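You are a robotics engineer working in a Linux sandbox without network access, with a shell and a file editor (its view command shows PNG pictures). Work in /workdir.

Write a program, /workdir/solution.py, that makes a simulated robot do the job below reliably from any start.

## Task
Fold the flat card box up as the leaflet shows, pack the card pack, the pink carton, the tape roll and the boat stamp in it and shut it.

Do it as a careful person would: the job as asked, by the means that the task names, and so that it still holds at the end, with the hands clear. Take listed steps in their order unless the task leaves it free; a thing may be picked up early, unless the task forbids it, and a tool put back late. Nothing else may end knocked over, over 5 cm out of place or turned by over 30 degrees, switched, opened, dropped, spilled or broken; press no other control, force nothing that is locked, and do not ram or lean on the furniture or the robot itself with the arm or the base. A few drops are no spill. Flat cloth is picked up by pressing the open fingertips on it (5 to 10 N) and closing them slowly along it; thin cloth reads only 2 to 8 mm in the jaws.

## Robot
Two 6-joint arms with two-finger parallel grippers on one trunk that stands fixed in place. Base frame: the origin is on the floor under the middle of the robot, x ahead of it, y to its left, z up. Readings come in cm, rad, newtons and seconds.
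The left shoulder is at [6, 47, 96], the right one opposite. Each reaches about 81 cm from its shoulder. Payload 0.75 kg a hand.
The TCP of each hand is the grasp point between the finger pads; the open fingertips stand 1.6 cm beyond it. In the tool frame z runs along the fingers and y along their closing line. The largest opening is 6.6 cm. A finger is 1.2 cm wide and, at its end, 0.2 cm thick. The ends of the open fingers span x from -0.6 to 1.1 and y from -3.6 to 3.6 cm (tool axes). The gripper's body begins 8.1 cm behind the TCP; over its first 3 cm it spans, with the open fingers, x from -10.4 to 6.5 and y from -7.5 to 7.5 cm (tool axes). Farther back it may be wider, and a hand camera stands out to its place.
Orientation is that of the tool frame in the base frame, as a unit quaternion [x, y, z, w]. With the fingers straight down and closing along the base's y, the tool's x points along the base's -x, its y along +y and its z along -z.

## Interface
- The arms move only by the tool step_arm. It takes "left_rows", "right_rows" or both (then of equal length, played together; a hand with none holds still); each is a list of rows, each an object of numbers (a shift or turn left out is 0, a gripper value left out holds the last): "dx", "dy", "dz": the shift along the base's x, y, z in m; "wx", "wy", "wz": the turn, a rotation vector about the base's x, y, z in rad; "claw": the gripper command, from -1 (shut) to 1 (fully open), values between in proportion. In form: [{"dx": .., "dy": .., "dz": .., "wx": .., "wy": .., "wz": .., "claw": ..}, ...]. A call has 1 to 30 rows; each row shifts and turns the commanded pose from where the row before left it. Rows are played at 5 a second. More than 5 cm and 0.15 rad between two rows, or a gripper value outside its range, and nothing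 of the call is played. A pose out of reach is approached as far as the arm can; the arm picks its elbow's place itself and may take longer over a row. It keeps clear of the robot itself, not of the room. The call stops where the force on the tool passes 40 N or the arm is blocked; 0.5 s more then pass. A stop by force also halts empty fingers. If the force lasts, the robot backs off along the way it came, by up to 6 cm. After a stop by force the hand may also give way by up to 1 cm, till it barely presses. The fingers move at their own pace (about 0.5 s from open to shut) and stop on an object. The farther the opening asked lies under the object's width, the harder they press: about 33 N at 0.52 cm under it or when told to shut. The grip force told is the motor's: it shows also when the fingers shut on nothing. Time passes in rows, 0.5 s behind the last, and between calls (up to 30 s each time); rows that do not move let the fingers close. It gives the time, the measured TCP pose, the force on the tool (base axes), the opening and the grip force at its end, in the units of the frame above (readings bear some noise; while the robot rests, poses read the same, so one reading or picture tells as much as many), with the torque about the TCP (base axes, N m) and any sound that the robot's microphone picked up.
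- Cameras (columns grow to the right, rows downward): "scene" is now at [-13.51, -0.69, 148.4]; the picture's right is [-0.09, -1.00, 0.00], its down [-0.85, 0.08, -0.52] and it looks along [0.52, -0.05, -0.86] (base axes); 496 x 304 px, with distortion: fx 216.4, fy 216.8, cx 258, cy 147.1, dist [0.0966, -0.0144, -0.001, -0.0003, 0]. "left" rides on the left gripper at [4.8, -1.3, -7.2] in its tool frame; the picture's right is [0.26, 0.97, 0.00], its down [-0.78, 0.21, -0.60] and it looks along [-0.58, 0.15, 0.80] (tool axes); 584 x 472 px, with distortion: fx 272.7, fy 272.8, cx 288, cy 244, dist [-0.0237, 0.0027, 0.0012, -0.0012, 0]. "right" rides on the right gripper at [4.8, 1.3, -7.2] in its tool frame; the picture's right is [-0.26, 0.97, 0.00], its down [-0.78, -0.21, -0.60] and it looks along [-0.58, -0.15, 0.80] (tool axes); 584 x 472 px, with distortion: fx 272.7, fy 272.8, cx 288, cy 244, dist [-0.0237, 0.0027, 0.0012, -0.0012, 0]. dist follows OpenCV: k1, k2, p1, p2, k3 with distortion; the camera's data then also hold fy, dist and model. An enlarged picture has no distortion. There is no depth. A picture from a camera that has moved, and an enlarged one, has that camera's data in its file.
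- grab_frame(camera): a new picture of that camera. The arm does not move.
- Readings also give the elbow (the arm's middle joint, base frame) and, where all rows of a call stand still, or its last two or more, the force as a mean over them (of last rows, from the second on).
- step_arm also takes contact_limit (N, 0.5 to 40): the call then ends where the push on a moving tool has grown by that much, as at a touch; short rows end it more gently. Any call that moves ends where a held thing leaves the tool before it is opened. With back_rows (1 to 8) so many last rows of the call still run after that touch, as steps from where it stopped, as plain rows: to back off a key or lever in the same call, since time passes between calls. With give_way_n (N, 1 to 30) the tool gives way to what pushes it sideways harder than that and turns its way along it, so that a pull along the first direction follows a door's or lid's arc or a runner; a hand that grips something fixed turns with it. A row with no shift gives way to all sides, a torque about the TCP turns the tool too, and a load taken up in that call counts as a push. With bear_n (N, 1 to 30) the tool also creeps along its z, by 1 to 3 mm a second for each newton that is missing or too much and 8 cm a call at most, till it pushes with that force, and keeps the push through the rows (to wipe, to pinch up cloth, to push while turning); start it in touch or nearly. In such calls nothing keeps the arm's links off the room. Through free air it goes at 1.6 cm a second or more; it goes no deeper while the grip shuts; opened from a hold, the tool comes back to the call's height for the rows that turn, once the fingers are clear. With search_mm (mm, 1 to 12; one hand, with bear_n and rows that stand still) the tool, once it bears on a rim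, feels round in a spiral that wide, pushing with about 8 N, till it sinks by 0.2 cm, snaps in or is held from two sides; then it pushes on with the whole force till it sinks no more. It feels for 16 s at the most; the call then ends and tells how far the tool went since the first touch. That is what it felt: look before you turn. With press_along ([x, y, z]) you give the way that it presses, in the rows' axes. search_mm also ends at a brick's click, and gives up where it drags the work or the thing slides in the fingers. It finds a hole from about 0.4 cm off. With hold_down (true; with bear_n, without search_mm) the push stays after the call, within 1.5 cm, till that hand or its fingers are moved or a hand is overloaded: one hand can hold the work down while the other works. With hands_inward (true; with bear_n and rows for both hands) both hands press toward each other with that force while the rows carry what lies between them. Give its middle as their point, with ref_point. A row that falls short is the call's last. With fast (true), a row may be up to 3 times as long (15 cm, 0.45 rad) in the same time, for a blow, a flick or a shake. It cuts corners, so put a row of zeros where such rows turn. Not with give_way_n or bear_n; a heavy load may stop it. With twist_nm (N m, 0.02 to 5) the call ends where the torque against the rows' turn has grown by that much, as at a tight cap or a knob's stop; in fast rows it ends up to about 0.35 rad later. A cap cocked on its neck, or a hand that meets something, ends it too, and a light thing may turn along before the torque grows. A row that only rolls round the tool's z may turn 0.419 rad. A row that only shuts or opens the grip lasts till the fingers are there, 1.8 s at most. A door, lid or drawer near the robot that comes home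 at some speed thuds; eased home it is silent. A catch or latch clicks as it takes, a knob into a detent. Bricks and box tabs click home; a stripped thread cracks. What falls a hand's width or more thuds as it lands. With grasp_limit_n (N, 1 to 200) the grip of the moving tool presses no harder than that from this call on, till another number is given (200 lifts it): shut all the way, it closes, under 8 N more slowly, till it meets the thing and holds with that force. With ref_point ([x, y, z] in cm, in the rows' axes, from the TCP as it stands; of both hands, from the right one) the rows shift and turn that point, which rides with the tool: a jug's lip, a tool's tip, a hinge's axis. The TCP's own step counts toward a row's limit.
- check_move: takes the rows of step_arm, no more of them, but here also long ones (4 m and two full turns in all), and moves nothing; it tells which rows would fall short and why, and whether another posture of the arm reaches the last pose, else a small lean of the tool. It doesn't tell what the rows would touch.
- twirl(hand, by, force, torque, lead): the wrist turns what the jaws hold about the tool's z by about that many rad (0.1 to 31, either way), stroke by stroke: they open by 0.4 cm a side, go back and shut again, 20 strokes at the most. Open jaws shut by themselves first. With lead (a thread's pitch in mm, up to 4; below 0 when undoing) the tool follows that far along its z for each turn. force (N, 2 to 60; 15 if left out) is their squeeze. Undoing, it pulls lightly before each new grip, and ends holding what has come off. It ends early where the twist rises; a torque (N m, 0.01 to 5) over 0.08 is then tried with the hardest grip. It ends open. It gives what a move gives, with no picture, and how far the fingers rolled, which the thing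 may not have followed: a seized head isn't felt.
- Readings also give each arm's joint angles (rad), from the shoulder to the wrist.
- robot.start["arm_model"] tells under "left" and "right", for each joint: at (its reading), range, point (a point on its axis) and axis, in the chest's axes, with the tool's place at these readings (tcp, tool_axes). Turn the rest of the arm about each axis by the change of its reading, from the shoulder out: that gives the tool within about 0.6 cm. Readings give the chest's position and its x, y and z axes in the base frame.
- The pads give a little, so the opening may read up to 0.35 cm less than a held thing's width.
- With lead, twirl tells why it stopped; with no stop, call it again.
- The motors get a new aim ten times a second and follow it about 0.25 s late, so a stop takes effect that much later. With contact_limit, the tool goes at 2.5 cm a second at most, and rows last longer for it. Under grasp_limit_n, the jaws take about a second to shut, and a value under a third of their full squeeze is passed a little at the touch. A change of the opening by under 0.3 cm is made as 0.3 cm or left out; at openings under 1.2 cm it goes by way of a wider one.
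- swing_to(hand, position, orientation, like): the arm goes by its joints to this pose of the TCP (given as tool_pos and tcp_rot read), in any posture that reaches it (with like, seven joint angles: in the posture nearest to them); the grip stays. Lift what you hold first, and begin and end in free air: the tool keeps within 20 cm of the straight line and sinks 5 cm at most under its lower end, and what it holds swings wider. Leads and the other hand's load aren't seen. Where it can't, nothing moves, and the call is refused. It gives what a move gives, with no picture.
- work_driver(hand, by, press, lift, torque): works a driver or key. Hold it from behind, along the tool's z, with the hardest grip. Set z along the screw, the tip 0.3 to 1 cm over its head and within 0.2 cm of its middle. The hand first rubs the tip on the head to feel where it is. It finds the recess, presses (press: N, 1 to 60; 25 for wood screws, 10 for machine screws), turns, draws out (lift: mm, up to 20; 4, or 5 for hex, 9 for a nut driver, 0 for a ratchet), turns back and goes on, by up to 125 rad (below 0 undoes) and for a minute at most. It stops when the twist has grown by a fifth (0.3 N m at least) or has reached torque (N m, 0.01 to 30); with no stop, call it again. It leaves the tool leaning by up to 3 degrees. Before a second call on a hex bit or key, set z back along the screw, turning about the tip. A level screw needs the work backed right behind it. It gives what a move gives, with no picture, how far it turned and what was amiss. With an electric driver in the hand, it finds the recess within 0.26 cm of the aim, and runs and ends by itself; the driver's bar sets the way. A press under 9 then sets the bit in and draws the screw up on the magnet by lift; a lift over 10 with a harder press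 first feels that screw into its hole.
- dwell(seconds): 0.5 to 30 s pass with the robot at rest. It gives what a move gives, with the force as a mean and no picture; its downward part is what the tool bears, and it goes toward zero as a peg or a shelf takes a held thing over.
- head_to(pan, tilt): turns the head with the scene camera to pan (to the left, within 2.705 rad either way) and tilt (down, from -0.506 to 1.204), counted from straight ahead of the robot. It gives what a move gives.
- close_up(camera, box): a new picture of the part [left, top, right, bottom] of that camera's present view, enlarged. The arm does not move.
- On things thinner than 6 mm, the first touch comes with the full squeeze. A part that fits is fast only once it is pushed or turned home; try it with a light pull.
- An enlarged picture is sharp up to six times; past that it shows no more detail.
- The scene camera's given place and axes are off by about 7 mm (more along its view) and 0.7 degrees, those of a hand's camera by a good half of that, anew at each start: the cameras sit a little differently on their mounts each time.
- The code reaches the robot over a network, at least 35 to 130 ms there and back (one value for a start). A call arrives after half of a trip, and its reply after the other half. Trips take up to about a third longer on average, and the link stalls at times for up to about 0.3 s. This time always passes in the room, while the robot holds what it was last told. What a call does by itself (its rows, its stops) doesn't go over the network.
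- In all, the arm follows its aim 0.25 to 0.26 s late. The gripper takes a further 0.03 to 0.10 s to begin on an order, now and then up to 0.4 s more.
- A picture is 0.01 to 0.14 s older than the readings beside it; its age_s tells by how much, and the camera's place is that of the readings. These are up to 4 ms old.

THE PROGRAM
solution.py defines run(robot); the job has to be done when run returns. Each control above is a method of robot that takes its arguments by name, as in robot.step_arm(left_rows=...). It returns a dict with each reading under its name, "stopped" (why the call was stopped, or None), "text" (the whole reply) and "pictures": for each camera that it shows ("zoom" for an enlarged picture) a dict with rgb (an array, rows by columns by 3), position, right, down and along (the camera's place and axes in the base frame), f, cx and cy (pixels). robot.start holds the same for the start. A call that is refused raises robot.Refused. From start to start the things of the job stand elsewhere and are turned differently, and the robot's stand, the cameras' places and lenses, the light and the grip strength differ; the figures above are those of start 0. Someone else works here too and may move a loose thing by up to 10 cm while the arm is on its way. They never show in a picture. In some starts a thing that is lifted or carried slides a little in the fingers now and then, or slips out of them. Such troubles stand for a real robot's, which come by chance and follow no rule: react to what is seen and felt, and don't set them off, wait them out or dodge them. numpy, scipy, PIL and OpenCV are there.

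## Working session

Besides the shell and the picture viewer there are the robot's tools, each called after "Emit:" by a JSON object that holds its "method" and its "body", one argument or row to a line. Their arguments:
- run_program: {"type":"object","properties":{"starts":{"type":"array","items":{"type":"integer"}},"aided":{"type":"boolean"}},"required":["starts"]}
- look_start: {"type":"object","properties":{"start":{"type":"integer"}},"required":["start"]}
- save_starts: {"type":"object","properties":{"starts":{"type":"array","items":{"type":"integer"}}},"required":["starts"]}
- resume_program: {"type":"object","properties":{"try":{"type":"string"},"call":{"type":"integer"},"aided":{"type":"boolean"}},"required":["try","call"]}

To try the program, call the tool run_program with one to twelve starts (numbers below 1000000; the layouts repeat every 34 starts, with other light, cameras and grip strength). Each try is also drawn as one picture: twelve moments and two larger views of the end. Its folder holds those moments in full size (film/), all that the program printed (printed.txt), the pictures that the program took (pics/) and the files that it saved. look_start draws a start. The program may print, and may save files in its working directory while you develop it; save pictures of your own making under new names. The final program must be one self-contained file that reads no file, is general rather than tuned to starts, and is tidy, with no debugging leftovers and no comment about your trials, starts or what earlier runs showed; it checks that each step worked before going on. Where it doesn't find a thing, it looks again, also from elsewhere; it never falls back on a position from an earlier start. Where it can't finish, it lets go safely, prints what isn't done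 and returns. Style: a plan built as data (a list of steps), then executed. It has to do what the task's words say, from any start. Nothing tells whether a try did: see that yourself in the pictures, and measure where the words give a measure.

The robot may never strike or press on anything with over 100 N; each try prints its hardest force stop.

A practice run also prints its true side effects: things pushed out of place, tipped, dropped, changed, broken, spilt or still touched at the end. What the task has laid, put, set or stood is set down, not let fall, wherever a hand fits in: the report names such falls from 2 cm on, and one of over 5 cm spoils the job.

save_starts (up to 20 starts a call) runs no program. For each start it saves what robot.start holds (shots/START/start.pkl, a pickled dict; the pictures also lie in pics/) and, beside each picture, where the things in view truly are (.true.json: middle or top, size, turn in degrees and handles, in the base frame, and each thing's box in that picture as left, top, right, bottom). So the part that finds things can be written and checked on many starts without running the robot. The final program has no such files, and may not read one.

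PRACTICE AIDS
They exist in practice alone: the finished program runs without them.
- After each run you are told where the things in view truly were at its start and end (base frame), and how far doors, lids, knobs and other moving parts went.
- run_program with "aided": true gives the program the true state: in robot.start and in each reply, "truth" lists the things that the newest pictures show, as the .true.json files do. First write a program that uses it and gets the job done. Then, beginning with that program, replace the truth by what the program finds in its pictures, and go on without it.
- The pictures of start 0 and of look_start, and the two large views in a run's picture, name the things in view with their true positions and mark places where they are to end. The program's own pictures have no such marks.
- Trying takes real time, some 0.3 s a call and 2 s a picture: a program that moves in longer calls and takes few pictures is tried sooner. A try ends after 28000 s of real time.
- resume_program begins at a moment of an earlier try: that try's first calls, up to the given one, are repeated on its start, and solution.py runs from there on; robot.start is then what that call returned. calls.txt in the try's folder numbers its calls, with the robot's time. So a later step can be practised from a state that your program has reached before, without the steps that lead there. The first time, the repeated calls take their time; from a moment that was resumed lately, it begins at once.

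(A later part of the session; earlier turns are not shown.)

Emit:
{"method": "run_program", "body": {
  "starts": [171,172,173,174,175,176,177,178,179,180,181,200],
  "aided": true
}}

```text
start 171: the program ran to its end; ended at 1975 s after 1046 calls; force stops 1, the hardest at 40 N; side effects: none; picture: runs/090_start171/film.png
truly, at the start (base frame, cm): flat card box middle [37.4, 11.7, 74.1], turned -44.0 degrees; card pack middle [59.2, -4.0, 75.7], turned -43.0 degrees; flat card box inside top [37.5, 11.8, 74.3], turned -44.0 degrees; pink carton middle [65.4, -10.5, 75.7], turned -54.0 degrees; tape roll middle [52.0, -10.2, 75.7], turned 133.0 degrees; boat stamp middle [57.8, -16.4, 75.7], turned -37.0 degrees; flat card box front wall middle [31.3, 5.4, 74.1], turned to -0.0 degrees (shut 90.0, open 0.0); flat card box wall top middle [29.5, 3.6, 74.1], turned to -0.0 degrees (shut 90.0, open 0.0); flat card box left side middle [29.7, 19.3, 74.1], turned to 0.0 degrees (shut 90.0, open 0.0); flat card box left front ear middle [23.4, 12.8, 74.1], turned to -0.0 degrees (shut 90.0, open 0.0); flat card box inner wall middle [27.8, 1.9, 74.1], turned to 0.0 degrees (shut 90.0, open 0.0); flat card box back wall middle [43.6, 18.0, 74.1], turned to -0.0 degrees (shut 90.0, open 0.0); flat card box right front ear middle [38.8, -2.3, 74.1], turned to -0.0 degrees (shut 90.0, open 0.0); flat card box right side middle [45.2, 4.2, 74.1], turned to 0.0 degrees (shut 90.0, open 0.0); flat card box left back ear middle [35.8, 25.5, 74.1], turned to 0.0 degrees (shut 90.0, open 0.0); flat card box right back ear middle [51.3, 10.5, 74.1], turned to 0.0 degrees (shut 90.0, open 0.0)
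truly, at the end (base frame, cm): flat card box middle [34.0, 1.8, 74.1], turned -16.0 degrees; card pack middle [36.9, -2.5, 77.5], turned -48.0 degrees; flat card box inside top [34.1, 2.0, 74.3], turned -16.0 degrees; pink carton middle [65.1, -10.4, 75.7], turned -50.0 degrees; tape roll middle [51.7, -11.1, 75.7], turned 138.0 degrees; boat stamp middle [58.0, -16.8, 75.7], turned -33.0 degrees; flat card box lid flap middle [39.8, 22.5, 83.6], turned to 60.5 degrees (shut 90.0, open 0.0); flat card box left lid wing middle [30.5, 18.9, 80.6], turned to 95.6 degrees (shut 90.0, open 0.0); flat card box lid middle [38.3, 17.2, 79.0], turned to -0.6 degrees (shut 90.0, open 0.0); flat card box right lid wing middle [45.9, 14.5, 80.6], turned to 95.9 degrees (shut 90.0, open 0.0); flat card box left back ear middle [29.7, 9.5, 76.3], turned to 91.7 degrees (shut 90.0, open 0.0); flat card box wall top middle [32.3, -4.3, 78.5], turned to 84.4 degrees (shut 90.0, open 0.0); flat card box back wall middle [36.4, 10.1, 75.2], turned to 28.1 degrees (shut 90.0, open 0.0); flat card box front wall middle [32.2, -4.6, 76.3], turned to 89.3 degrees (shut 90.0, open 0.0); striped hand towel middle [29.0, 66.1, 75.7], its own corners [[32.5, 55.5, 74.3], [21.1, 64.1, 74.1], [29.4, 71.5, 79.1], [36.8, 68.2, 74.1]], 36% lying open; flat card box inner wall middle [32.4, -3.9, 76.4], turned to 94.6 degrees (shut 90.0, open 0.0)
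truly, parts that move: flat card box front wall turns from 90 (shut) to 0 (open) degrees: -0 at the start, -3.3 to 90.9 on the way, 89.3 at the end; flat card box wall top turns from 90 (shut) to 0 (open) degrees: -0 at the start, -1.6 to 98.5 on the way, 84.4 at the end; flat card box left side turns from 90 (shut) to 0 (open) degrees: 0 at the start, -0.1 to 160 on the way, 89 at the end; flat card box left front ear turns from 90 (shut) to 0 (open) degrees: -0 at the start, -77.6 to 172.1 on the way, 89.5 at the end; flat card box inner wall turns from 90 (shut) to 0 (open) degrees: 0 at the start, -1.3 to 109.2 on the way, 94.6 at the end; flat card box back wall turns from 90 (shut) to 0 (open) degrees: -0 at the start, -0.4 to 61.2 on the way, 28.1 at the end; flat card box right front ear turns from 90 (shut) to 0 (open) degrees: -0 at the start, -78.9 to 172 on the way, 89.6 at the end; flat card box right side turns from 90 (shut) to 0 (open) degrees: 0 at the start, 0 to 161.7 on the way, 90.2 at the end
Letting go: dev drop.
Letting go: the card pack isn't in the jaws.
Letting go: the card pack isn't in the jaws.
Letting go: the card pack isn't in the jaws.
Letting go: the card pack isn't in the jaws.
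Letting go: the card pack isn't in the jaws.
Letting go: every try to pack the card pack has failed.
Not done: pack the card pack; pack the pink carton; pack the tape roll; pack the boat stamp; set the goods clear of the lid; shut the lid; press the lid home

start 172: the program ran to its end; ended at 2753 s after 1405 calls; force stops 4, the hardest at 59 N; side effects: none; picture: runs/090_start172/film.png
truly, at the start (base frame, cm): flat card box middle [36.9, 12.2, 74.1], turned -53.0 degrees; card pack middle [60.3, -2.9, 75.7], turned -55.0 degrees; flat card box inside top [37.1, 12.3, 74.3], turned -53.0 degrees; pink carton middle [65.0, -10.6, 75.7], turned -66.0 degrees; tape roll middle [51.9, -7.4, 75.7], turned 121.0 degrees; boat stamp middle [56.3, -14.7, 75.7], turned -49.0 degrees; flat card box front wall middle [29.9, 6.9, 74.1], turned to -0.0 degrees (shut 90.0, open 0.0); flat card box wall top middle [27.9, 5.4, 74.1], turned to -0.0 degrees (shut 90.0, open 0.0); flat card box inner wall middle [26.0, 3.9, 74.1], turned to 0.0 degrees (shut 90.0, open 0.0); flat card box right side middle [43.5, 3.6, 74.1], turned to 0.0 degrees (shut 90.0, open 0.0); flat card box left side middle [30.3, 20.8, 74.1], turned to 0.0 degrees (shut 90.0, open 0.0); flat card box right front ear middle [36.3, -1.8, 74.1], turned to -0.0 degrees (shut 90.0, open 0.0); flat card box left front ear middle [23.2, 15.3, 74.1], turned to -0.0 degrees (shut 90.0, open 0.0); flat card box back wall middle [43.9, 17.6, 74.1], turned to -0.0 degrees (shut 90.0, open 0.0); flat card box right back ear middle [50.4, 9.0, 74.1], turned to 0.0 degrees (shut 90.0, open 0.0); flat card box left back ear middle [37.3, 26.1, 74.1], turned to 0.0 degrees (shut 90.0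, open 0.0)
truly, at the end (base frame, cm): flat card box middle [34.3, 1.3, 74.1], turned -15.0 degrees; flat card box inside top [34.4, 1.5, 74.3], turned -15.0 degrees; flat card box wall top middle [32.7, -4.8, 78.4], turned to 94.1 degrees (shut 90.0, open 0.0); flat card box front wall middle [32.6, -5.2, 76.3], turned to 89.3 degrees (shut 90.0, open 0.0); flat card box inner wall middle [32.8, -4.5, 76.3], turned to 85.0 degrees (shut 90.0, open 0.0); striped hand towel middle [29.0, 66.1, 75.7], its own corners [[32.5, 55.5, 74.3], [21.1, 64.1, 74.1], [29.4, 71.5, 79.1], [36.8, 68.2, 74.1]], 36% lying open; flat card box lid flap middle [32.9, -4.0, 76.1], turned to 83.8 degrees (shut 90.0, open 0.0); flat card box back wall middle [36.1, 7.8, 76.3], turned to 87.3 degrees (shut 90.0, open 0.0); flat card box left front ear middle [27.0, -3.3, 76.2], turned to 89.6 degrees (shut 90.0, open 0.0); flat card box left lid wing middle [26.7, 3.9, 76.5], turned to 94.5 degrees (shut 90.0, open 0.0); flat card box left side middle [26.1, 3.6, 76.3], turned to 91.7 degrees (shut 90.0, open 0.0); flat card box lid middle [34.5, 2.0, 78.1], turned to 95.7 degrees (shut 90.0, open 0.0); card box leaflet middle [66.7, 41.5, 87.3], turned -57.0 degrees; flat card box right side middle [42.7, -1.0, 76.3], turned to 89.8 degrees (shut 90.0, open 0.0); flat card box right lid wing middle [42.3, -0.3, 76.5], turned to 95.0 degrees (shut 90.0, open 0.0); goods board middle [57.4, -8.8, 74.4], turned -56.0 degrees
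truly, parts that move: flat card box front wall turns from 90 (shut) to 0 (open) degrees: -0 at the start, -3.2 to 90.8 on the way, 89.3 at the end; flat card box wall top turns from 90 (shut) to 0 (open) degrees: -0 at the start, -1 to 98.6 on the way, 94.1 at the end; flat card box inner wall turns from 90 (shut) to 0 (open) degrees: 0 at the start, -1.3 to 109.1 on the way, 85 at the end; flat card box right side turns from 90 (shut) to 0 (open) degrees: 0 at the start, 0 to 161.7 on the way, 89.8 at the end; flat card box left side turns from 90 (shut) to 0 (open) degrees: 0 at the start, -0.1 to 161.5 on the way, 91.7 at the end; flat card box right front ear turns from 90 (shut) to 0 (open) degrees: -0 at the start, -78.9 to 172 on the way, 89.6 at the end; flat card box left front ear turns from 90 (shut) to 0 (open) degrees: -0 at the start, -78.8 to 172.1 on the way, 89.6 at the end; flat card box back wall turns from 90 (shut) to 0 (open) degrees: -0 at the start, -0.1 to 90.6 on the way, 87.3 at the end
Letting go: the left hand was stopped.
Letting go: dev drop.
Letting go: the left hand was stopped.
Letting go: the box has moved.
Letting go: the left hand was stopped.
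Letting go: the left hand was stopped.
The box is folded, packed and shut.

start 173: the program ran to its end; ended at 2155 s after 1149 calls; force stops 1, the hardest at 40 N; side effects: none; picture: runs/090_start173/film.png
truly, at the start (base frame, cm): flat card box middle [37.2, 11.5, 74.1], turned -45.0 degrees; card pack middle [58.1, -3.0, 75.7], turned -45.0 degrees; flat card box inside top [37.3, 11.6, 74.3], turned -45.0 degrees; pink carton middle [64.0, -9.8, 75.7], turned -56.0 degrees; tape roll middle [50.6, -8.8, 75.7], turned 131.0 degrees; boat stamp middle [56.2, -15.3, 75.7], turned -39.0 degrees; flat card box right front ear middle [38.5, -2.6, 74.1], turned to -0.0 degrees (shut 90.0, open 0.0); flat card box inner wall middle [27.5, 1.7, 74.1], turned to 0.0 degrees (shut 90.0, open 0.0); flat card box wall top middle [29.2, 3.5, 74.1], turned to -0.0 degrees (shut 90.0, open 0.0); flat card box left front ear middle [23.2, 12.7, 74.1], turned to -0.0 degrees (shut 90.0, open 0.0); flat card box front wall middle [31.0, 5.2, 74.1], turned to -0.0 degrees (shut 90.0, open 0.0); flat card box left side middle [29.6, 19.1, 74.1], turned to 0.0 degrees (shut 90.0, open 0.0); flat card box right side middle [44.9, 3.8, 74.1], turned to 0.0 degrees (shut 90.0, open 0.0); goods board middle [56.6, -8.9, 74.4], turned -49.0 degrees; flat card box left back ear middle [35.8, 25.3, 74.1], turned to 0.0 degrees (shut 90.0, open 0.0); flat card box back wall middle [43.5, 17.7, 74.1], turned to -0.0 degrees (shut 90.0, open 0.0)
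truly, at the end (base frame, cm): flat card box middle [34.3, 2.5, 74.1], turned -16.0 degrees; flat card box inside top [34.4, 2.7, 74.3], turned -16.0 degrees; flat card box wall top middle [32.5, -3.6, 78.4], turned to 91.1 degrees (shut 90.0, open 0.0); flat card box back wall middle [36.2, 9.0, 76.3], turned to 87.3 degrees (shut 90.0, open 0.0); striped hand towel middle [29.0, 66.1, 75.7], its own corners [[32.5, 55.5, 74.3], [21.1, 64.1, 74.1], [29.4, 71.5, 79.1], [36.8, 68.2, 74.1]], 36% lying open; flat card box front wall middle [32.4, -3.9, 76.3], turned to 89.3 degrees (shut 90.0, open 0.0); flat card box inner wall middle [32.6, -3.2, 76.3], turned to 87.9 degrees (shut 90.0, open 0.0); flat card box lid flap middle [32.8, -2.8, 76.1], turned to 83.8 degrees (shut 90.0, open 0.0); flat card box left front ear middle [26.9, -1.9, 76.2], turned to 89.6 degrees (shut 90.0, open 0.0); flat card box left lid wing middle [26.8, 5.3, 76.5], turned to 95.6 degrees (shut 90.0, open 0.0); card box leaflet middle [63.6, 41.8, 87.3], turned -51.0 degrees; flat card box left side middle [26.1, 4.9, 76.3], turned to 91.7 degrees (shut 90.0, open 0.0); flat card box lid middle [34.5, 3.2, 78.1], turned to 95.7 degrees (shut 90.0, open 0.0); flat card box right side middle [42.6, 0.0, 76.3], turned to 89.7 degrees (shut 90.0, open 0.0); flat card box right lid wing middle [42.2, 0.7, 76.5], turned to 95.5 degrees (shut 90.0, open 0.0); goods board middle [56.1, -9.1, 74.4], turned -61.0 degrees
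truly, parts that move: flat card box right front ear turns from 90 (shut) to 0 (open) degrees: -0 at the start, -78.8 to 172 on the way, 89.5 at the end; flat card box inner wall turns from 90 (shut) to 0 (open) degrees: 0 at the start, -1.2 to 109.1 on the way, 87.9 at the end; flat card box wall top turns from 90 (shut) to 0 (open) degrees: -0 at the start, -1.1 to 98.8 on the way, 91.1 at the end; flat card box left front ear turns from 90 (shut) to 0 (open) degrees: -0 at the start, -75.4 to 172 on the way, 89.6 at the end; flat card box front wall turns from 90 (shut) to 0 (open) degrees: -0 at the start, -3 to 90.8 on the way, 89.3 at the end; flat card box left side turns from 90 (shut) to 0 (open) degrees: 0 at the start, -0.1 to 158.9 on the way, 91.7 at the end; flat card box right side turns from 90 (shut) to 0 (open) degrees: 0 at the start, 0 to 161.8 on the way, 89.7 at the end; flat card box left back ear turns from 90 (shut) to 0 (open) degrees: 0 at the start, -75.4 to 172 on the way, 89.4 at the end
Letting go: dev drop.
The box is folded, packed and shut.

start 174: the program ran to its end; ended at 2185 s after 1144 calls; force stops 0; side effects: none; picture: runs/090_start174/film.png
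truly, at the start (base frame, cm): flat card box middle [37.5, 10.2, 74.1], turned -24.0 degrees; card pack middle [61.4, -4.0, 75.7], turned -66.0 degrees; flat card box inside top [37.5, 10.3, 74.3], turned -24.0 degrees; pink carton middle [64.5, -12.5, 75.7], turned -77.0 degrees; tape roll middle [52.3, -6.8, 75.7], turned 110.0 degrees; boat stamp middle [55.2, -14.8, 75.7], turned -60.0 degrees; flat card box left side middle [27.6, 14.6, 74.1], turned to 0.0 degrees (shut 90.0, open 0.0); flat card box back wall middle [41.1, 18.2, 74.1], turned to -0.0 degrees (shut 90.0, open 0.0); flat card box front wall middle [33.8, 2.1, 74.1], turned to -0.0 degrees (shut 90.0, open 0.0); flat card box left back ear middle [31.3, 22.6, 74.1], turned to 0.0 degrees (shut 90.0, open 0.0); flat card box left front ear middle [23.9, 6.4, 74.1], turned to -0.0 degrees (shut 90.0, open 0.0); flat card box wall top middle [32.8, -0.1, 74.1], turned to -0.0 degrees (shut 90.0, open 0.0); flat card box inner wall middle [31.8, -2.4, 74.1], turned to 0.0 degrees (shut 90.0, open 0.0); flat card box right side middle [47.3, 5.7, 74.1], turned to 0.0 degrees (shut 90.0, open 0.0); flat card box right back ear middle [50.9, 13.7, 74.1], turned to 0.0 degrees (shut 90.0, open 0.0); flat card box lid middle [44.5, 25.8, 74.1], turned to -0.0 degrees (shut 90.0, open 0.0)
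truly, at the end (base frame, cm): flat card box middle [34.8, 2.5, 74.1], turned -18.0 degrees; flat card box inside top [34.9, 2.6, 74.3], turned -18.0 degrees; flat card box back wall middle [36.9, 8.9, 76.3], turned to 87.2 degrees (shut 90.0, open 0.0); flat card box wall top middle [32.9, -3.6, 78.5], turned to 83.3 degrees (shut 90.0, open 0.0); striped hand towel middle [29.0, 66.1, 75.7], its own corners [[32.5, 55.5, 74.3], [21.1, 64.1, 74.1], [29.4, 71.5, 79.1], [36.8, 68.2, 74.1]], 36% lying open; flat card box front wall middle [32.8, -3.9, 76.3], turned to 89.3 degrees (shut 90.0, open 0.0); flat card box inner wall middle [33.0, -3.2, 76.4], turned to 95.7 degrees (shut 90.0, open 0.0); flat card box lid flap middle [33.2, -2.8, 76.2], turned to 84.4 degrees (shut 90.0, open 0.0); flat card box left lid wing middle [27.2, 5.4, 76.6], turned to 92.4 degrees (shut 90.0, open 0.0); flat card box left front ear middle [27.2, -1.8, 76.3], turned to 89.5 degrees (shut 90.0, open 0.0); flat card box left side middle [26.6, 5.1, 76.3], turned to 89.7 degrees (shut 90.0, open 0.0); flat card box lid middle [35.0, 3.1, 78.2], turned to 95.1 degrees (shut 90.0, open 0.0); card box leaflet middle [66.9, 40.2, 87.3], turned -60.0 degrees; flat card box right side middle [43.1, -0.1, 76.3], turned to 89.7 degrees (shut 90.0, open 0.0); flat card box right lid wing middle [42.6, 0.5, 76.6], turned to 96.3 degrees (shut 90.0, open 0.0)
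truly, parts that move: flat card box left side turns from 90 (shut) to 0 (open) degrees: 0 at the start, 0 to 161.8 on the way, 89.7 at the end; flat card box back wall turns from 90 (shut) to 0 (open) degrees: -0 at the start, -0.2 to 90.6 on the way, 87.2 at the end; flat card box front wall turns from 90 (shut) to 0 (open) degrees: -0 at the start, -2 to 90.8 on the way, 89.3 at the end; flat card box left back ear turns from 90 (shut) to 0 (open) degrees: 0 at the start, -78.9 to 172 on the way, 89.4 at the end; flat card box left front ear turns from 90 (shut) to 0 (open) degrees: -0 at the start, -78.8 to 172.1 on the way, 89.5 at the end; flat card box wall top turns from 90 (shut) to 0 (open) degrees: -0 at the start, -1 to 98.5 on the way, 83.3 at the end; flat card box inner wall turns from 90 (shut) to 0 (open) degrees: 0 at the start, -1.3 to 107.7 on the way, 95.7 at the end; flat card box right side turns from 90 (shut) to 0 (open) degrees: 0 at the start, 0 to 161.8 on the way, 89.7 at the end
Letting go: dev drop.
The box is folded, packed and shut.

start 175: the program ran to its end; ended at 2163 s after 1146 calls; force stops 1, the hardest at 40 N; side effects: none; picture: runs/090_start175/film.png
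truly, at the start (base frame, cm): flat card box middle [37.8, 10.8, 74.1], turned -38.0 degrees; card pack middle [57.1, -4.1, 75.7], turned -25.0 degrees; flat card box inside top [37.9, 10.9, 74.3], turned -38.0 degrees; pink carton middle [65.0, -8.5, 75.7], turned -36.0 degrees; tape roll middle [52.1, -12.2, 75.7], turned 151.0 degrees; boat stamp middle [59.5, -16.3, 75.7], turned -19.0 degrees; flat card box left side middle [29.2, 17.4, 74.1], turned to 0.0 degrees (shut 90.0, open 0.0); flat card box front wall middle [32.4, 3.8, 74.1], turned to -0.0 degrees (shut 90.0, open 0.0); flat card box left front ear middle [23.7, 10.3, 74.1], turned to -0.0 degrees (shut 90.0, open 0.0); flat card box wall top middle [30.8, 1.9, 74.1], turned to -0.0 degrees (shut 90.0, open 0.0); flat card box back wall middle [43.2, 17.8, 74.1], turned to -0.0 degrees (shut 90.0, open 0.0); flat card box left back ear middle [34.6, 24.3, 74.1], turned to 0.0 degrees (shut 90.0, open 0.0); flat card box inner wall middle [29.3, -0.1, 74.1], turned to 0.0 degrees (shut 90.0, open 0.0); flat card box right side middle [46.3, 4.2, 74.1], turned to 0.0 degrees (shut 90.0, open 0.0); flat card box right front ear middle [40.8, -2.9, 74.1], turned to -0.0 degrees (shut 90.0, open 0.0); flat card box right back ear middle [51.7, 11.1, 74.1], turned to 0.0 degrees (shut 90.0, open 0.0)
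truly, at the end (base frame, cm): flat card box middle [34.5, 1.4, 74.1], turned -16.0 degrees; flat card box inside top [34.5, 1.5, 74.3], turned -16.0 degrees; flat card box wall top middle [32.7, -4.7, 78.5], turned to 85.1 degrees (shut 90.0, open 0.0); flat card box front wall middle [32.6, -5.0, 76.3], turned to 89.3 degrees (shut 90.0, open 0.0); flat card box inner wall middle [32.8, -4.4, 76.4], turned to 93.9 degrees (shut 90.0, open 0.0); striped hand towel middle [29.0, 66.1, 75.7], its own corners [[32.5, 55.5, 74.3], [21.1, 64.1, 74.1], [29.4, 71.5, 79.1], [36.8, 68.2, 74.1]], 36% lying open; flat card box back wall middle [36.3, 7.9, 76.3], turned to 87.3 degrees (shut 90.0, open 0.0); flat card box lid flap middle [33.0, -3.9, 76.1], turned to 84.0 degrees (shut 90.0, open 0.0); flat card box left front ear middle [27.0, -3.1, 76.3], turned to 89.5 degrees (shut 90.0, open 0.0); flat card box left lid wing middle [26.9, 4.1, 76.5], turned to 94.6 degrees (shut 90.0, open 0.0); flat card box left side middle [26.2, 3.8, 76.3], turned to 89.9 degrees (shut 90.0, open 0.0); card box leaflet middle [65.5, 38.2, 87.3], turned -44.0 degrees; flat card box lid middle [34.7, 2.1, 78.1], turned to 95.5 degrees (shut 90.0, open 0.0); flat card box right side middle [42.8, -1.0, 76.3], turned to 89.8 degrees (shut 90.0, open 0.0); flat card box right lid wing middle [42.3, -0.3, 76.5], turned to 96.4 degrees (shut 90.0, open 0.0); goods board middle [57.7, -10.5, 74.4], turned -27.0 degrees
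truly, parts that move: flat card box left side turns from 90 (shut) to 0 (open) degrees: 0 at the start, -0.1 to 159.9 on the way, 89.9 at the end; flat card box front wall turns from 90 (shut) to 0 (open) degrees: -0 at the start, -3 to 91 on the way, 89.3 at the end; flat card box left front ear turns from 90 (shut) to 0 (open) degrees: -0 at the start, -77.5 to 172.1 on the way, 89.5 at the end; flat card box wall top turns from 90 (shut) to 0 (open) degrees: -0 at the start, -0.9 to 98.5 on the way, 85.1 at the end; flat card box back wall turns from 90 (shut) to 0 (open) degrees: -0 at the start, -1 to 90.7 on the way, 87.3 at the end; flat card box left back ear turns from 90 (shut) to 0 (open) degrees: 0 at the start, -77.5 to 172.1 on the way, 89.4 at the end; flat card box inner wall turns from 90 (shut) to 0 (open) degrees: 0 at the start, -1.1 to 108.8 on the way, 93.9 at the end; flat card box right side turns from 90 (shut) to 0 (open) degrees: 0 at the start, 0 to 161.8 on the way, 89.8 at the end
Letting go: dev drop.
The box is folded, packed and shut.

start 176: the program ran to its end; ended at 2224 s after 1171 calls; force stops 1, the hardest at 40 N; side effects: none; picture: runs/090_start176/film.png
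truly, at the start (base frame, cm): flat card box middle [36.4, 12.9, 74.1], turned -64.0 degrees; card pack middle [58.8, -3.7, 75.7], turned -45.0 degrees; flat card box inside top [36.6, 13.0, 74.3], turned -64.0 degrees; pink carton middle [64.7, -10.5, 75.7], turned -56.0 degrees; tape roll middle [51.3, -9.5, 75.7], turned 131.0 degrees; boat stamp middle [56.8, -15.9, 75.7], turned -39.0 degrees; flat card box back wall middle [44.3, 16.8, 74.1], turned to -0.0 degrees (shut 90.0, open 0.0); flat card box right side middle [41.2, 3.2, 74.1], turned to 0.0 degrees (shut 90.0, open 0.0); flat card box right back ear middle [49.0, 7.1, 74.1], turned to 0.0 degrees (shut 90.0, open 0.0); flat card box front wall middle [28.5, 9.0, 74.1], turned to -0.0 degrees (shut 90.0, open 0.0); flat card box right front ear middle [33.1, -0.8, 74.1], turned to -0.0 degrees (shut 90.0, open 0.0); flat card box left side middle [31.6, 22.6, 74.1], turned to 0.0 degrees (shut 90.0, open 0.0); flat card box wall top middle [26.2, 7.9, 74.1], turned to -0.0 degrees (shut 90.0, open 0.0); flat card box lid middle [51.8, 20.5, 74.1], turned to -0.0 degrees (shut 90.0, open 0.0); flat card box left back ear middle [39.5, 26.4, 74.1], turned to 0.0 degrees (shut 90.0, open 0.0); flat card box right lid wing middle [56.3, 11.8, 74.1], turned to 0.0 degrees (shut 90.0, open 0.0)
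truly, at the end (base frame, cm): flat card box middle [33.9, 2.3, 74.1], turned -17.0 degrees; flat card box inside top [34.0, 2.5, 74.3], turned -17.0 degrees; flat card box back wall middle [35.9, 8.8, 76.3], turned to 87.3 degrees (shut 90.0, open 0.0); flat card box wall top middle [32.0, -3.7, 78.5], turned to 84.9 degrees (shut 90.0, open 0.0); striped hand towel middle [29.0, 66.1, 75.7], its own corners [[32.5, 55.5, 74.3], [21.1, 64.1, 74.1], [29.4, 71.5, 79.1], [36.8, 68.2, 74.1]], 36% lying open; flat card box front wall middle [31.9, -4.0, 76.3], turned to 89.3 degrees (shut 90.0, open 0.0); flat card box inner wall middle [32.2, -3.4, 76.4], turned to 94.1 degrees (shut 90.0, open 0.0); flat card box left lid wing middle [26.4, 5.2, 76.5], turned to 95.3 degrees (shut 90.0, open 0.0); flat card box lid flap middle [32.3, -2.9, 76.1], turned to 83.8 degrees (shut 90.0, open 0.0); flat card box left side middle [25.7, 4.9, 76.3], turned to 89.7 degrees (shut 90.0, open 0.0); flat card box left front ear middle [26.4, -1.9, 76.3], turned to 89.5 degrees (shut 90.0, open 0.0); card box leaflet middle [63.4, 44.1, 87.3], turned -35.0 degrees; flat card box lid middle [34.1, 3.0, 78.1], turned to 95.7 degrees (shut 90.0, open 0.0); flat card box right side middle [42.2, -0.2, 76.3], turned to 89.7 degrees (shut 90.0, open 0.0); flat card box right lid wing middle [41.8, 0.5, 76.5], turned to 95.2 degrees (shut 90.0, open 0.0)
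truly, parts that move: flat card box back wall turns from 90 (shut) to 0 (open) degrees: -0 at the start, -0.3 to 90.6 on the way, 87.3 at the end; flat card box right side turns from 90 (shut) to 0 (open) degrees: 0 at the start, 0 to 161.8 on the way, 89.7 at the end; flat card box right back ear turns from 90 (shut) to 0 (open) degrees: 0 at the start, -78.8 to 172 on the way, 89.3 at the end; flat card box front wall turns from 90 (shut) to 0 (open) degrees: -0 at the start, -3.9 to 90.9 on the way, 89.3 at the end; flat card box right front ear turns from 90 (shut) to 0 (open) degrees: -0 at the start, -78.9 to 172 on the way, 89.5 at the end; flat card box left side turns from 90 (shut) to 0 (open) degrees: 0 at the start, -0.1 to 159.1 on the way, 89.7 at the end; flat card box wall top turns from 90 (shut) to 0 (open) degrees: -0 at the start, -1 to 98.5 on the way, 84.9 at the end; flat card box lid turns from 90 (shut) to 0 (open) degrees: -0 at the start, -2.5 to 95.8 on the way, 95.7 at the end
Letting go: dev drop.
The box is folded, packed and shut.

start 177: the program ran to its end; ended at 2687 s after 1273 calls; force stops 1, the hardest at 40 N; side effects: order stamp on the floor; order board was pushed out of place; order stamp was dropped, not set down; picture: runs/090_start177/film.png
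truly, at the start (base frame, cm): flat card box middle [33.6, 13.1, 74.1], turned -50.0 degrees; card pack middle [57.0, -3.7, 75.7], turned -38.0 degrees; flat card box inside top [33.8, 13.2, 74.3], turned -50.0 degrees; pink carton middle [63.7, -9.8, 75.7], turned -49.0 degrees; tape roll middle [50.3, -10.4, 75.7], turned 138.0 degrees; boat stamp middle [56.5, -16.1, 75.7], turned -32.0 degrees; flat card box front wall middle [26.8, 7.5, 74.1], turned to -0.0 degrees (shut 90.0, open 0.0); flat card box right side middle [40.5, 4.8, 74.1], turned to 0.0 degrees (shut 90.0, open 0.0); flat card box back wall middle [40.5, 18.7, 74.1], turned to -0.0 degrees (shut 90.0, open 0.0); flat card box wall top middle [24.9, 5.9, 74.1], turned to -0.0 degrees (shut 90.0, open 0.0); flat card box left side middle [26.8, 21.5, 74.1], turned to 0.0 degrees (shut 90.0, open 0.0); flat card box right front ear middle [33.5, -1.0, 74.1], turned to -0.0 degrees (shut 90.0, open 0.0); flat card box inner wall middle [23.0, 4.4, 74.1], turned to 0.0 degrees (shut 90.0, open 0.0); flat card box right back ear middle [47.3, 10.4, 74.1], turned to 0.0 degrees (shut 90.0, open 0.0); flat card box left front ear middle [19.8, 15.7, 74.1], turned to -0.0 degrees (shut 90.0, open 0.0); flat card box left back ear middle [33.5, 27.0, 74.1], turned to 0.0 degrees (shut 90.0, open 0.0)
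truly, at the end (base frame, cm): flat card box middle [30.7, 6.8, 74.1], turned -19.0 degrees; card pack middle [25.7, 7.4, 75.1], turned -21.0 degrees; flat card box inside top [30.7, 6.9, 74.3], turned -19.0 degrees; pink carton middle [35.8, 8.5, 75.1], turned -23.0 degrees; tape roll middle [30.6, 5.1, 75.1], turned 110.0 degrees; flat card box lid flap middle [37.5, 26.3, 84.6], turned to 61.1 degrees (shut 90.0, open 0.0); flat card box left lid wing middle [28.1, 23.6, 81.1], turned to 96.3 degrees (shut 90.0, open 0.0); flat card box lid middle [35.8, 21.5, 79.6], turned to -0.5 degrees (shut 90.0, open 0.0); flat card box right lid wing middle [43.2, 18.3, 81.1], turned to 96.5 degrees (shut 90.0, open 0.0); flat card box left back ear middle [26.9, 14.7, 76.3], turned to 92.0 degrees (shut 90.0, open 0.0); flat card box back wall middle [33.5, 14.8, 75.3], turned to 32.0 degrees (shut 90.0, open 0.0); goods board middle [49.3, -18.8, 74.4], turned -43.0 degrees; flat card box right back ear middle [38.6, 10.6, 76.3], turned to 92.7 degrees (shut 90.0, open 0.0); flat card box left side middle [22.5, 9.7, 76.3], turned to 89.8 degrees (shut 90.0, open 0.0); striped hand towel middle [29.0, 66.1, 75.7], its own corners [[32.5, 55.5, 74.3], [21.1, 64.1, 74.1], [29.4, 71.5, 79.1], [36.8, 68.2, 74.1]], 36% lying open; card box leaflet middle [63.5, 44.4, 87.3], turned -35.0 degrees
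truly, parts that move: flat card box front wall turns from 90 (shut) to 0 (open) degrees: -0 at the start, -2.4 to 90.9 on the way, 89.4 at the end; flat card box right side turns from 90 (shut) to 0 (open) degrees: 0 at the start, 0 to 161.8 on the way, 89.6 at the end; flat card box back wall turns from 90 (shut) to 0 (open) degrees: -0 at the start, -0.1 to 59.8 on the way, 32 at the end; flat card box wall top turns from 90 (shut) to 0 (open) degrees: -0 at the start, -0.9 to 98.7 on the way, 82.4 at the end; flat card box left side turns from 90 (shut) to 0 (open) degrees: 0 at the start, -0.1 to 160 on the way, 89.8 at the end; flat card box right front ear turns from 90 (shut) to 0 (open) degrees: -0 at the start, -78.9 to 172 on the way, 89.6 at the end; flat card box inner wall turns from 90 (shut) to 0 (open) degrees: 0 at the start, -1.1 to 110 on the way, 96.6 at the end; flat card box right back ear turns from 90 (shut) to 0 (open) degrees: 0 at the start, -78.9 to 172 on the way, 92.7 at the end
Letting go: dev drop.
Letting go: the boat stamp is nowhere to be seen.
Letting go: the boat stamp is nowhere to be seen.
Letting go: the boat stamp is nowhere to be seen.
Letting go: the boat stamp is nowhere to be seen.
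Letting go: the boat stamp is nowhere to be seen.
Letting go: every try to pack the boat stamp has failed.
Letting go: the boat stamp is nowhere to be seen.
Letting go: the boat stamp is nowhere to be seen.
Letting go: the boat stamp is nowhere to be seen.
Letting go: the boat stamp is nowhere to be seen.
Letting go: the boat stamp is nowhere to be seen.
Letting go: the boat stamp is nowhere to be seen.
Letting go: every try to put the board back has failed.
Not done: pack the boat stamp; set the goods clear of the lid; shut the lid; press the lid home; put the board back

start 178: the program ran to its end; ended at 2060 s after 1093 calls; force stops 1, the hardest at 40 N; side effects: none; picture: runs/090_start178/film.png
truly, at the start (base frame, cm): flat card box middle [36.8, 10.5, 74.1], turned -38.0 degrees; card pack middle [58.7, -2.2, 75.7], turned -54.0 degrees; flat card box inside top [36.9, 10.6, 74.3], turned -38.0 degrees; pink carton middle [63.5, -9.8, 75.7], turned -65.0 degrees; tape roll middle [50.4, -6.8, 75.7], turned 122.0 degrees; boat stamp middle [54.9, -14.0, 75.7], turned -48.0 degrees; flat card box right front ear middle [39.7, -3.3, 74.1], turned to -0.0 degrees (shut 90.0, open 0.0); flat card box inner wall middle [28.3, -0.4, 74.1], turned to 0.0 degrees (shut 90.0, open 0.0); flat card box wall top middle [29.8, 1.5, 74.1], turned to -0.0 degrees (shut 90.0, open 0.0); goods board middle [56.3, -7.8, 74.4], turned -58.0 degrees; flat card box front wall middle [31.3, 3.5, 74.1], turned to -0.0 degrees (shut 90.0, open 0.0); flat card box right side middle [45.3, 3.8, 74.1], turned to 0.0 degrees (shut 90.0, open 0.0); flat card box left front ear middle [22.7, 10.0, 74.1], turned to -0.0 degrees (shut 90.0, open 0.0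); flat card box left side middle [28.2, 17.1, 74.1], turned to 0.0 degrees (shut 90.0, open 0.0); flat card box left back ear middle [33.6, 24.0, 74.1], turned to 0.0 degrees (shut 90.0, open 0.0); flat card box back wall middle [42.2, 17.4, 74.1], turned to -0.0 degrees (shut 90.0, open 0.0)
truly, at the end (base frame, cm): flat card box middle [35.0, 2.4, 74.1], turned -15.0 degrees; flat card box inside top [35.0, 2.6, 74.3], turned -15.0 degrees; flat card box wall top middle [33.3, -3.7, 78.5], turned to 85.3 degrees (shut 90.0, open 0.0); flat card box back wall middle [36.8, 8.9, 76.3], turned to 87.3 degrees (shut 90.0, open 0.0); striped hand towel middle [29.0, 66.1, 75.7], its own corners [[32.5, 55.5, 74.3], [21.1, 64.1, 74.1], [29.4, 71.5, 79.1], [36.8, 68.2, 74.1]], 36% lying open; flat card box front wall middle [33.3, -4.0, 76.3], turned to 89.4 degrees (shut 90.0, open 0.0); flat card box inner wall middle [33.4, -3.4, 76.4], turned to 95.0 degrees (shut 90.0, open 0.0); flat card box lid flap middle [33.5, -3.0, 76.1], turned to 82.3 degrees (shut 90.0, open 0.0); flat card box left front ear middle [27.6, -2.2, 76.3], turned to 89.5 degrees (shut 90.0, open 0.0); flat card box left lid wing middle [27.4, 5.0, 76.5], turned to 96.1 degrees (shut 90.0, open 0.0); flat card box left side middle [26.6, 4.7, 76.3], turned to 89.7 degrees (shut 90.0, open 0.0); flat card box lid middle [35.2, 3.1, 78.1], turned to 95.7 degrees (shut 90.0, open 0.0); card box leaflet middle [68.0, 40.6, 87.3], turned -42.0 degrees; flat card box right side middle [43.4, 0.2, 76.3], turned to 89.8 degrees (shut 90.0, open 0.0); flat card box right lid wing middle [42.9, 0.8, 76.5], turned to 95.7 degrees (shut 90.0, open 0.0); goods board middle [55.8, -8.4, 74.4], turned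 -46.0 degrees
truly, parts that move: flat card box right front ear turns from 90 (shut) to 0 (open) degrees: -0 at the start, -78.9 to 172 on the way, 89.5 at the end; flat card box inner wall turns from 90 (shut) to 0 (open) degrees: 0 at the start, -1.4 to 110 on the way, 95 at the end; flat card box wall top turns from 90 (shut) to 0 (open) degrees: -0 at the start, -1.3 to 98.6 on the way, 85.3 at the end; flat card box front wall turns from 90 (shut) to 0 (open) degrees: -0 at the start, -2.1 to 90.8 on the way, 89.4 at the end; flat card box right side turns from 90 (shut) to 0 (open) degrees: 0 at the start, 0 to 161.7 on the way, 89.8 at the end; flat card box left front ear turns from 90 (shut) to 0 (open) degrees: -0 at the start, -77.9 to 172 on the way, 89.5 at the end; flat card box left side turns from 90 (shut) to 0 (open) degrees: 0 at the start, 0 to 160.1 on the way, 89.7 at the end; flat card box left back ear turns from 90 (shut) to 0 (open) degrees: 0 at the start, -77.9 to 172.1 on the way, 89.7 at the end
Letting go: dev drop.
The box is folded, packed and shut.

start 179: the program ran to its end; ended at 2261 s after 1210 calls; force stops 0; side effects: none; picture: runs/090_start179/film.png
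truly, at the start (base frame, cm): flat card box middle [36.4, 10.5, 74.1], turned -53.0 degrees; card pack middle [55.4, -2.1, 75.7], turned -32.0 degrees; flat card box inside top [36.5, 10.6, 74.3], turned -53.0 degrees; pink carton middle [62.6, -7.4, 75.7], turned -43.0 degrees; tape roll middle [49.3, -9.4, 75.7], turned 144.0 degrees; boat stamp middle [56.2, -14.5, 75.7], turned -26.0 degrees; flat card box right front ear middle [35.6, -3.5, 74.1], turned to -0.0 degrees (shut 90.0, open 0.0); flat card box front wall middle [29.3, 5.3, 74.1], turned to -0.0 degrees (shut 90.0, open 0.0); flat card box wall top middle [27.3, 3.8, 74.1], turned to -0.0 degrees (shut 90.0, open 0.0); flat card box left side middle [30.0, 19.2, 74.1], turned to 0.0 degrees (shut 90.0, open 0.0); flat card box inner wall middle [25.3, 2.3, 74.1], turned to 0.0 degrees (shut 90.0, open 0.0); flat card box back wall middle [43.5, 15.8, 74.1], turned to -0.0 degrees (shut 90.0, open 0.0); flat card box right side middle [42.8, 1.8, 74.1], turned to 0.0 degrees (shut 90.0, open 0.0); flat card box left front ear middle [22.7, 13.8, 74.1], turned to -0.0 degrees (shut 90.0, open 0.0); flat card box left back ear middle [37.0, 24.4, 74.1], turned to 0.0 degrees (shut 90.0, open 0.0); flat card box right back ear middle [49.9, 7.1, 74.1], turned to 0.0 degrees (shut 90.0, open 0.0)
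truly, at the end (base frame, cm): flat card box middle [34.1, 2.8, 74.1], turned -17.0 degrees; flat card box inside top [34.1, 3.0, 74.3], turned -17.0 degrees; flat card box wall top middle [32.2, -3.3, 78.5], turned to 82.7 degrees (shut 90.0, open 0.0); flat card box back wall middle [36.1, 9.3, 76.3], turned to 87.2 degrees (shut 90.0, open 0.0); striped hand towel middle [29.0, 66.1, 75.7], its own corners [[32.5, 55.5, 74.3], [21.1, 64.1, 74.1], [29.4, 71.5, 79.1], [36.8, 68.2, 74.1]], 36% lying open; flat card box front wall middle [32.1, -3.6, 76.3], turned to 89.4 degrees (shut 90.0, open 0.0); flat card box inner wall middle [32.3, -2.9, 76.4], turned to 96.3 degrees (shut 90.0, open 0.0); flat card box lid flap middle [32.5, -2.5, 76.4], turned to 85.5 degrees (shut 90.0, open 0.0); flat card box left lid wing middle [26.6, 5.6, 76.7], turned to 97.5 degrees (shut 90.0, open 0.0); flat card box left front ear middle [26.5, -1.5, 76.3], turned to 89.5 degrees (shut 90.0, open 0.0); flat card box left side middle [25.8, 5.4, 76.3], turned to 89.6 degrees (shut 90.0, open 0.0); flat card box lid middle [34.3, 3.5, 78.3], turned to 94.1 degrees (shut 90.0, open 0.0); card box leaflet middle [67.0, 42.4, 87.3], turned -38.0 degrees; flat card box right side middle [42.4, 0.2, 76.3], turned to 89.6 degrees (shut 90.0, open 0.0); flat card box right lid wing middle [41.9, 0.9, 76.7], turned to 95.0 degrees (shut 90.0, open 0.0); goods board middle [55.4, -8.7, 74.4], turned -56.0 degrees
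truly, parts that move: flat card box right front ear turns from 90 (shut) to 0 (open) degrees: -0 at the start, -78.9 to 172 on the way, 89.5 at the end; flat card box front wall turns from 90 (shut) to 0 (open) degrees: -0 at the start, -3.6 to 90.9 on the way, 89.4 at the end; flat card box wall top turns from 90 (shut) to 0 (open) degrees: -0 at the start, -1.3 to 98.5 on the way, 82.7 at the end; flat card box left side turns from 90 (shut) to 0 (open) degrees: 0 at the start, -0.1 to 161.4 on the way, 89.6 at the end; flat card box inner wall turns from 90 (shut) to 0 (open) degrees: 0 at the start, -1.4 to 109 on the way, 96.3 at the end; flat card box back wall turns from 90 (shut) to 0 (open) degrees: -0 at the start, -0.6 to 90.6 on the way, 87.2 at the end; flat card box right side turns from 90 (shut) to 0 (open) degrees: 0 at the start, 0 to 161.7 on the way, 89.6 at the end; flat card box left front ear turns from 90 (shut) to 0 (open) degrees: -0 at the start, -78.9 to 172.1 on the way, 89.5 at the end
Letting go: dev drop.
The box is folded, packed and shut.

start 180: the program ran to its end; ended at 2693 s after 1415 calls; force stops 1, the hardest at 40 N; side effects: none; picture: runs/090_start180/film.png
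truly, at the start (base frame, cm): flat card box middle [29.2, 25.7, 74.1], turned -50.0 degrees; card pack middle [51.8, 7.4, 75.7], turned -57.0 degrees; flat card box inside top [29.3, 25.8, 74.3], turned -50.0 degrees; pink carton middle [56.2, -0.4, 75.7], turned -68.0 degrees; tape roll middle [43.2, 3.2, 75.7], turned 119.0 degrees; boat stamp middle [47.4, -4.2, 75.7], turned -51.0 degrees; flat card box right side middle [36.2, 17.4, 74.1], turned to 0.0 degrees (shut 90.0, open 0.0); flat card box right back ear middle [42.8, 23.1, 74.1], turned to 0.0 degrees (shut 90.0, open 0.0); flat card box back wall middle [35.9, 31.3, 74.1], turned to -0.0 degrees (shut 90.0, open 0.0); goods board middle [49.1, 1.9, 74.4], turned -61.0 degrees; flat card box right front ear middle [29.2, 11.6, 74.1], turned to -0.0 degrees (shut 90.0, open 0.0); flat card box front wall middle [22.4, 20.0, 74.1], turned to -0.0 degrees (shut 90.0, open 0.0); flat card box right lid wing middle [48.8, 29.4, 74.1], turned to 0.0 degrees (shut 90.0, open 0.0); flat card box wall top middle [20.5, 18.4, 74.1], turned to -0.0 degrees (shut 90.0, open 0.0); flat card box lid middle [42.3, 36.7, 74.1], turned to -0.0 degrees (shut 90.0, open 0.0); flat card box inner wall middle [18.7, 16.8, 74.1], turned to 0.0 degrees (shut 90.0, open 0.0)
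truly, at the end (base frame, cm): flat card box middle [42.7, 24.4, 74.1], turned -18.0 degrees; flat card box inside top [42.8, 24.6, 74.3], turned -18.0 degrees; flat card box left back ear middle [38.7, 32.3, 76.3], turned to 89.3 degrees (shut 90.0, open 0.0); flat card box left lid wing middle [35.1, 27.3, 76.6], turned to 92.9 degrees (shut 90.0, open 0.0); flat card box left side middle [34.4, 27.0, 76.3], turned to 89.7 degrees (shut 90.0, open 0.0); flat card box lid middle [42.9, 25.1, 78.2], turned to 95.0 degrees (shut 90.0, open 0.0); flat card box back wall middle [44.7, 30.9, 76.3], turned to 87.2 degrees (shut 90.0, open 0.0); flat card box wall top middle [40.8, 18.4, 78.5], turned to 85.0 degrees (shut 90.0, open 0.0); flat card box lid flap middle [41.0, 19.2, 76.2], turned to 84.5 degrees (shut 90.0, open 0.0); flat card box inner wall middle [40.9, 18.7, 76.4], turned to 94.0 degrees (shut 90.0, open 0.0); flat card box front wall middle [40.7, 18.0, 76.3], turned to 89.3 degrees (shut 90.0, open 0.0); flat card box right lid wing middle [50.5, 22.5, 76.6], turned to 94.6 degrees (shut 90.0, open 0.0); flat card box right side middle [51.0, 21.8, 76.3], turned to 89.7 degrees (shut 90.0, open 0.0); card box leaflet middle [56.3, 57.7, 87.3], turned -55.0 degrees
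truly, parts that move: flat card box right side turns from 90 (shut) to 0 (open) degrees: 0 at the start, 0 to 161.2 on the way, 89.7 at the end; flat card box right back ear turns from 90 (shut) to 0 (open) degrees: 0 at the start, -78.9 to 172 on the way, 89.3 at the end; flat card box back wall turns from 90 (shut) to 0 (open) degrees: -0 at the start, -0.3 to 90.6 on the way, 87.2 at the end; flat card box right front ear turns from 90 (shut) to 0 (open) degrees: -0 at the start, -73.3 to 172 on the way, 89.6 at the end; flat card box front wall turns from 90 (shut) to 0 (open) degrees: -0 at the start, -0.1 to 90.9 on the way, 89.3 at the end; flat card box right lid wing turns from 90 (shut) to 0 (open) degrees: 0 at the start, -0.2 to 172 on the way, 94.6 at the end; flat card box wall top turns from 90 (shut) to 0 (open) degrees: -0 at the start, -0.4 to 98.5 on the way, 85 at the end; flat card box lid turns from 90 (shut) to 0 (open) degrees: -0 at the start, -5.1 to 95 on the way, 95 at the end
Letting go: dev drop.
The box is folded, packed and shut.

start 181: the program ran to its end; ended at 2340 s after 1241 calls; force stops 1, the hardest at 40 N; side effects: none; picture: runs/090_start181/film.png
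truly, at the start (base frame, cm): flat card box middle [35.0, 13.1, 74.1], turned -50.0 degrees; card pack middle [57.0, -2.3, 75.7], turned -39.0 degrees; flat card box inside top [35.1, 13.2, 74.3], turned -50.0 degrees; pink carton middle [63.5, -8.5, 75.7], turned -50.0 degrees; tape roll middle [50.1, -8.9, 75.7], turned 137.0 degrees; boat stamp middle [56.3, -14.7, 75.7], turned -33.0 degrees; flat card box front wall middle [28.3, 7.4, 74.1], turned to -0.0 degrees (shut 90.0, open 0.0); flat card box left side middle [28.1, 21.4, 74.1], turned to 0.0 degrees (shut 90.0, open 0.0); flat card box wall top middle [26.3, 5.8, 74.1], turned to -0.0 degrees (shut 90.0, open 0.0); flat card box back wall middle [41.8, 18.8, 74.1], turned to -0.0 degrees (shut 90.0, open 0.0); flat card box right front ear middle [35.0, -1.0, 74.1], turned to -0.0 degrees (shut 90.0, open 0.0); flat card box left front ear middle [21.2, 15.5, 74.1], turned to -0.0 degrees (shut 90.0, open 0.0); flat card box inner wall middle [24.5, 4.2, 74.1], turned to 0.0 degrees (shut 90.0, open 0.0); flat card box right side middle [42.0, 4.8, 74.1], turned to 0.0 degrees (shut 90.0, open 0.0); flat card box left back ear middle [34.8, 27.0, 74.1], turned to 0.0 degrees (shut 90.0, open 0.0); goods board middle [56.1, -8.4, 74.4], turned -43.0 degrees
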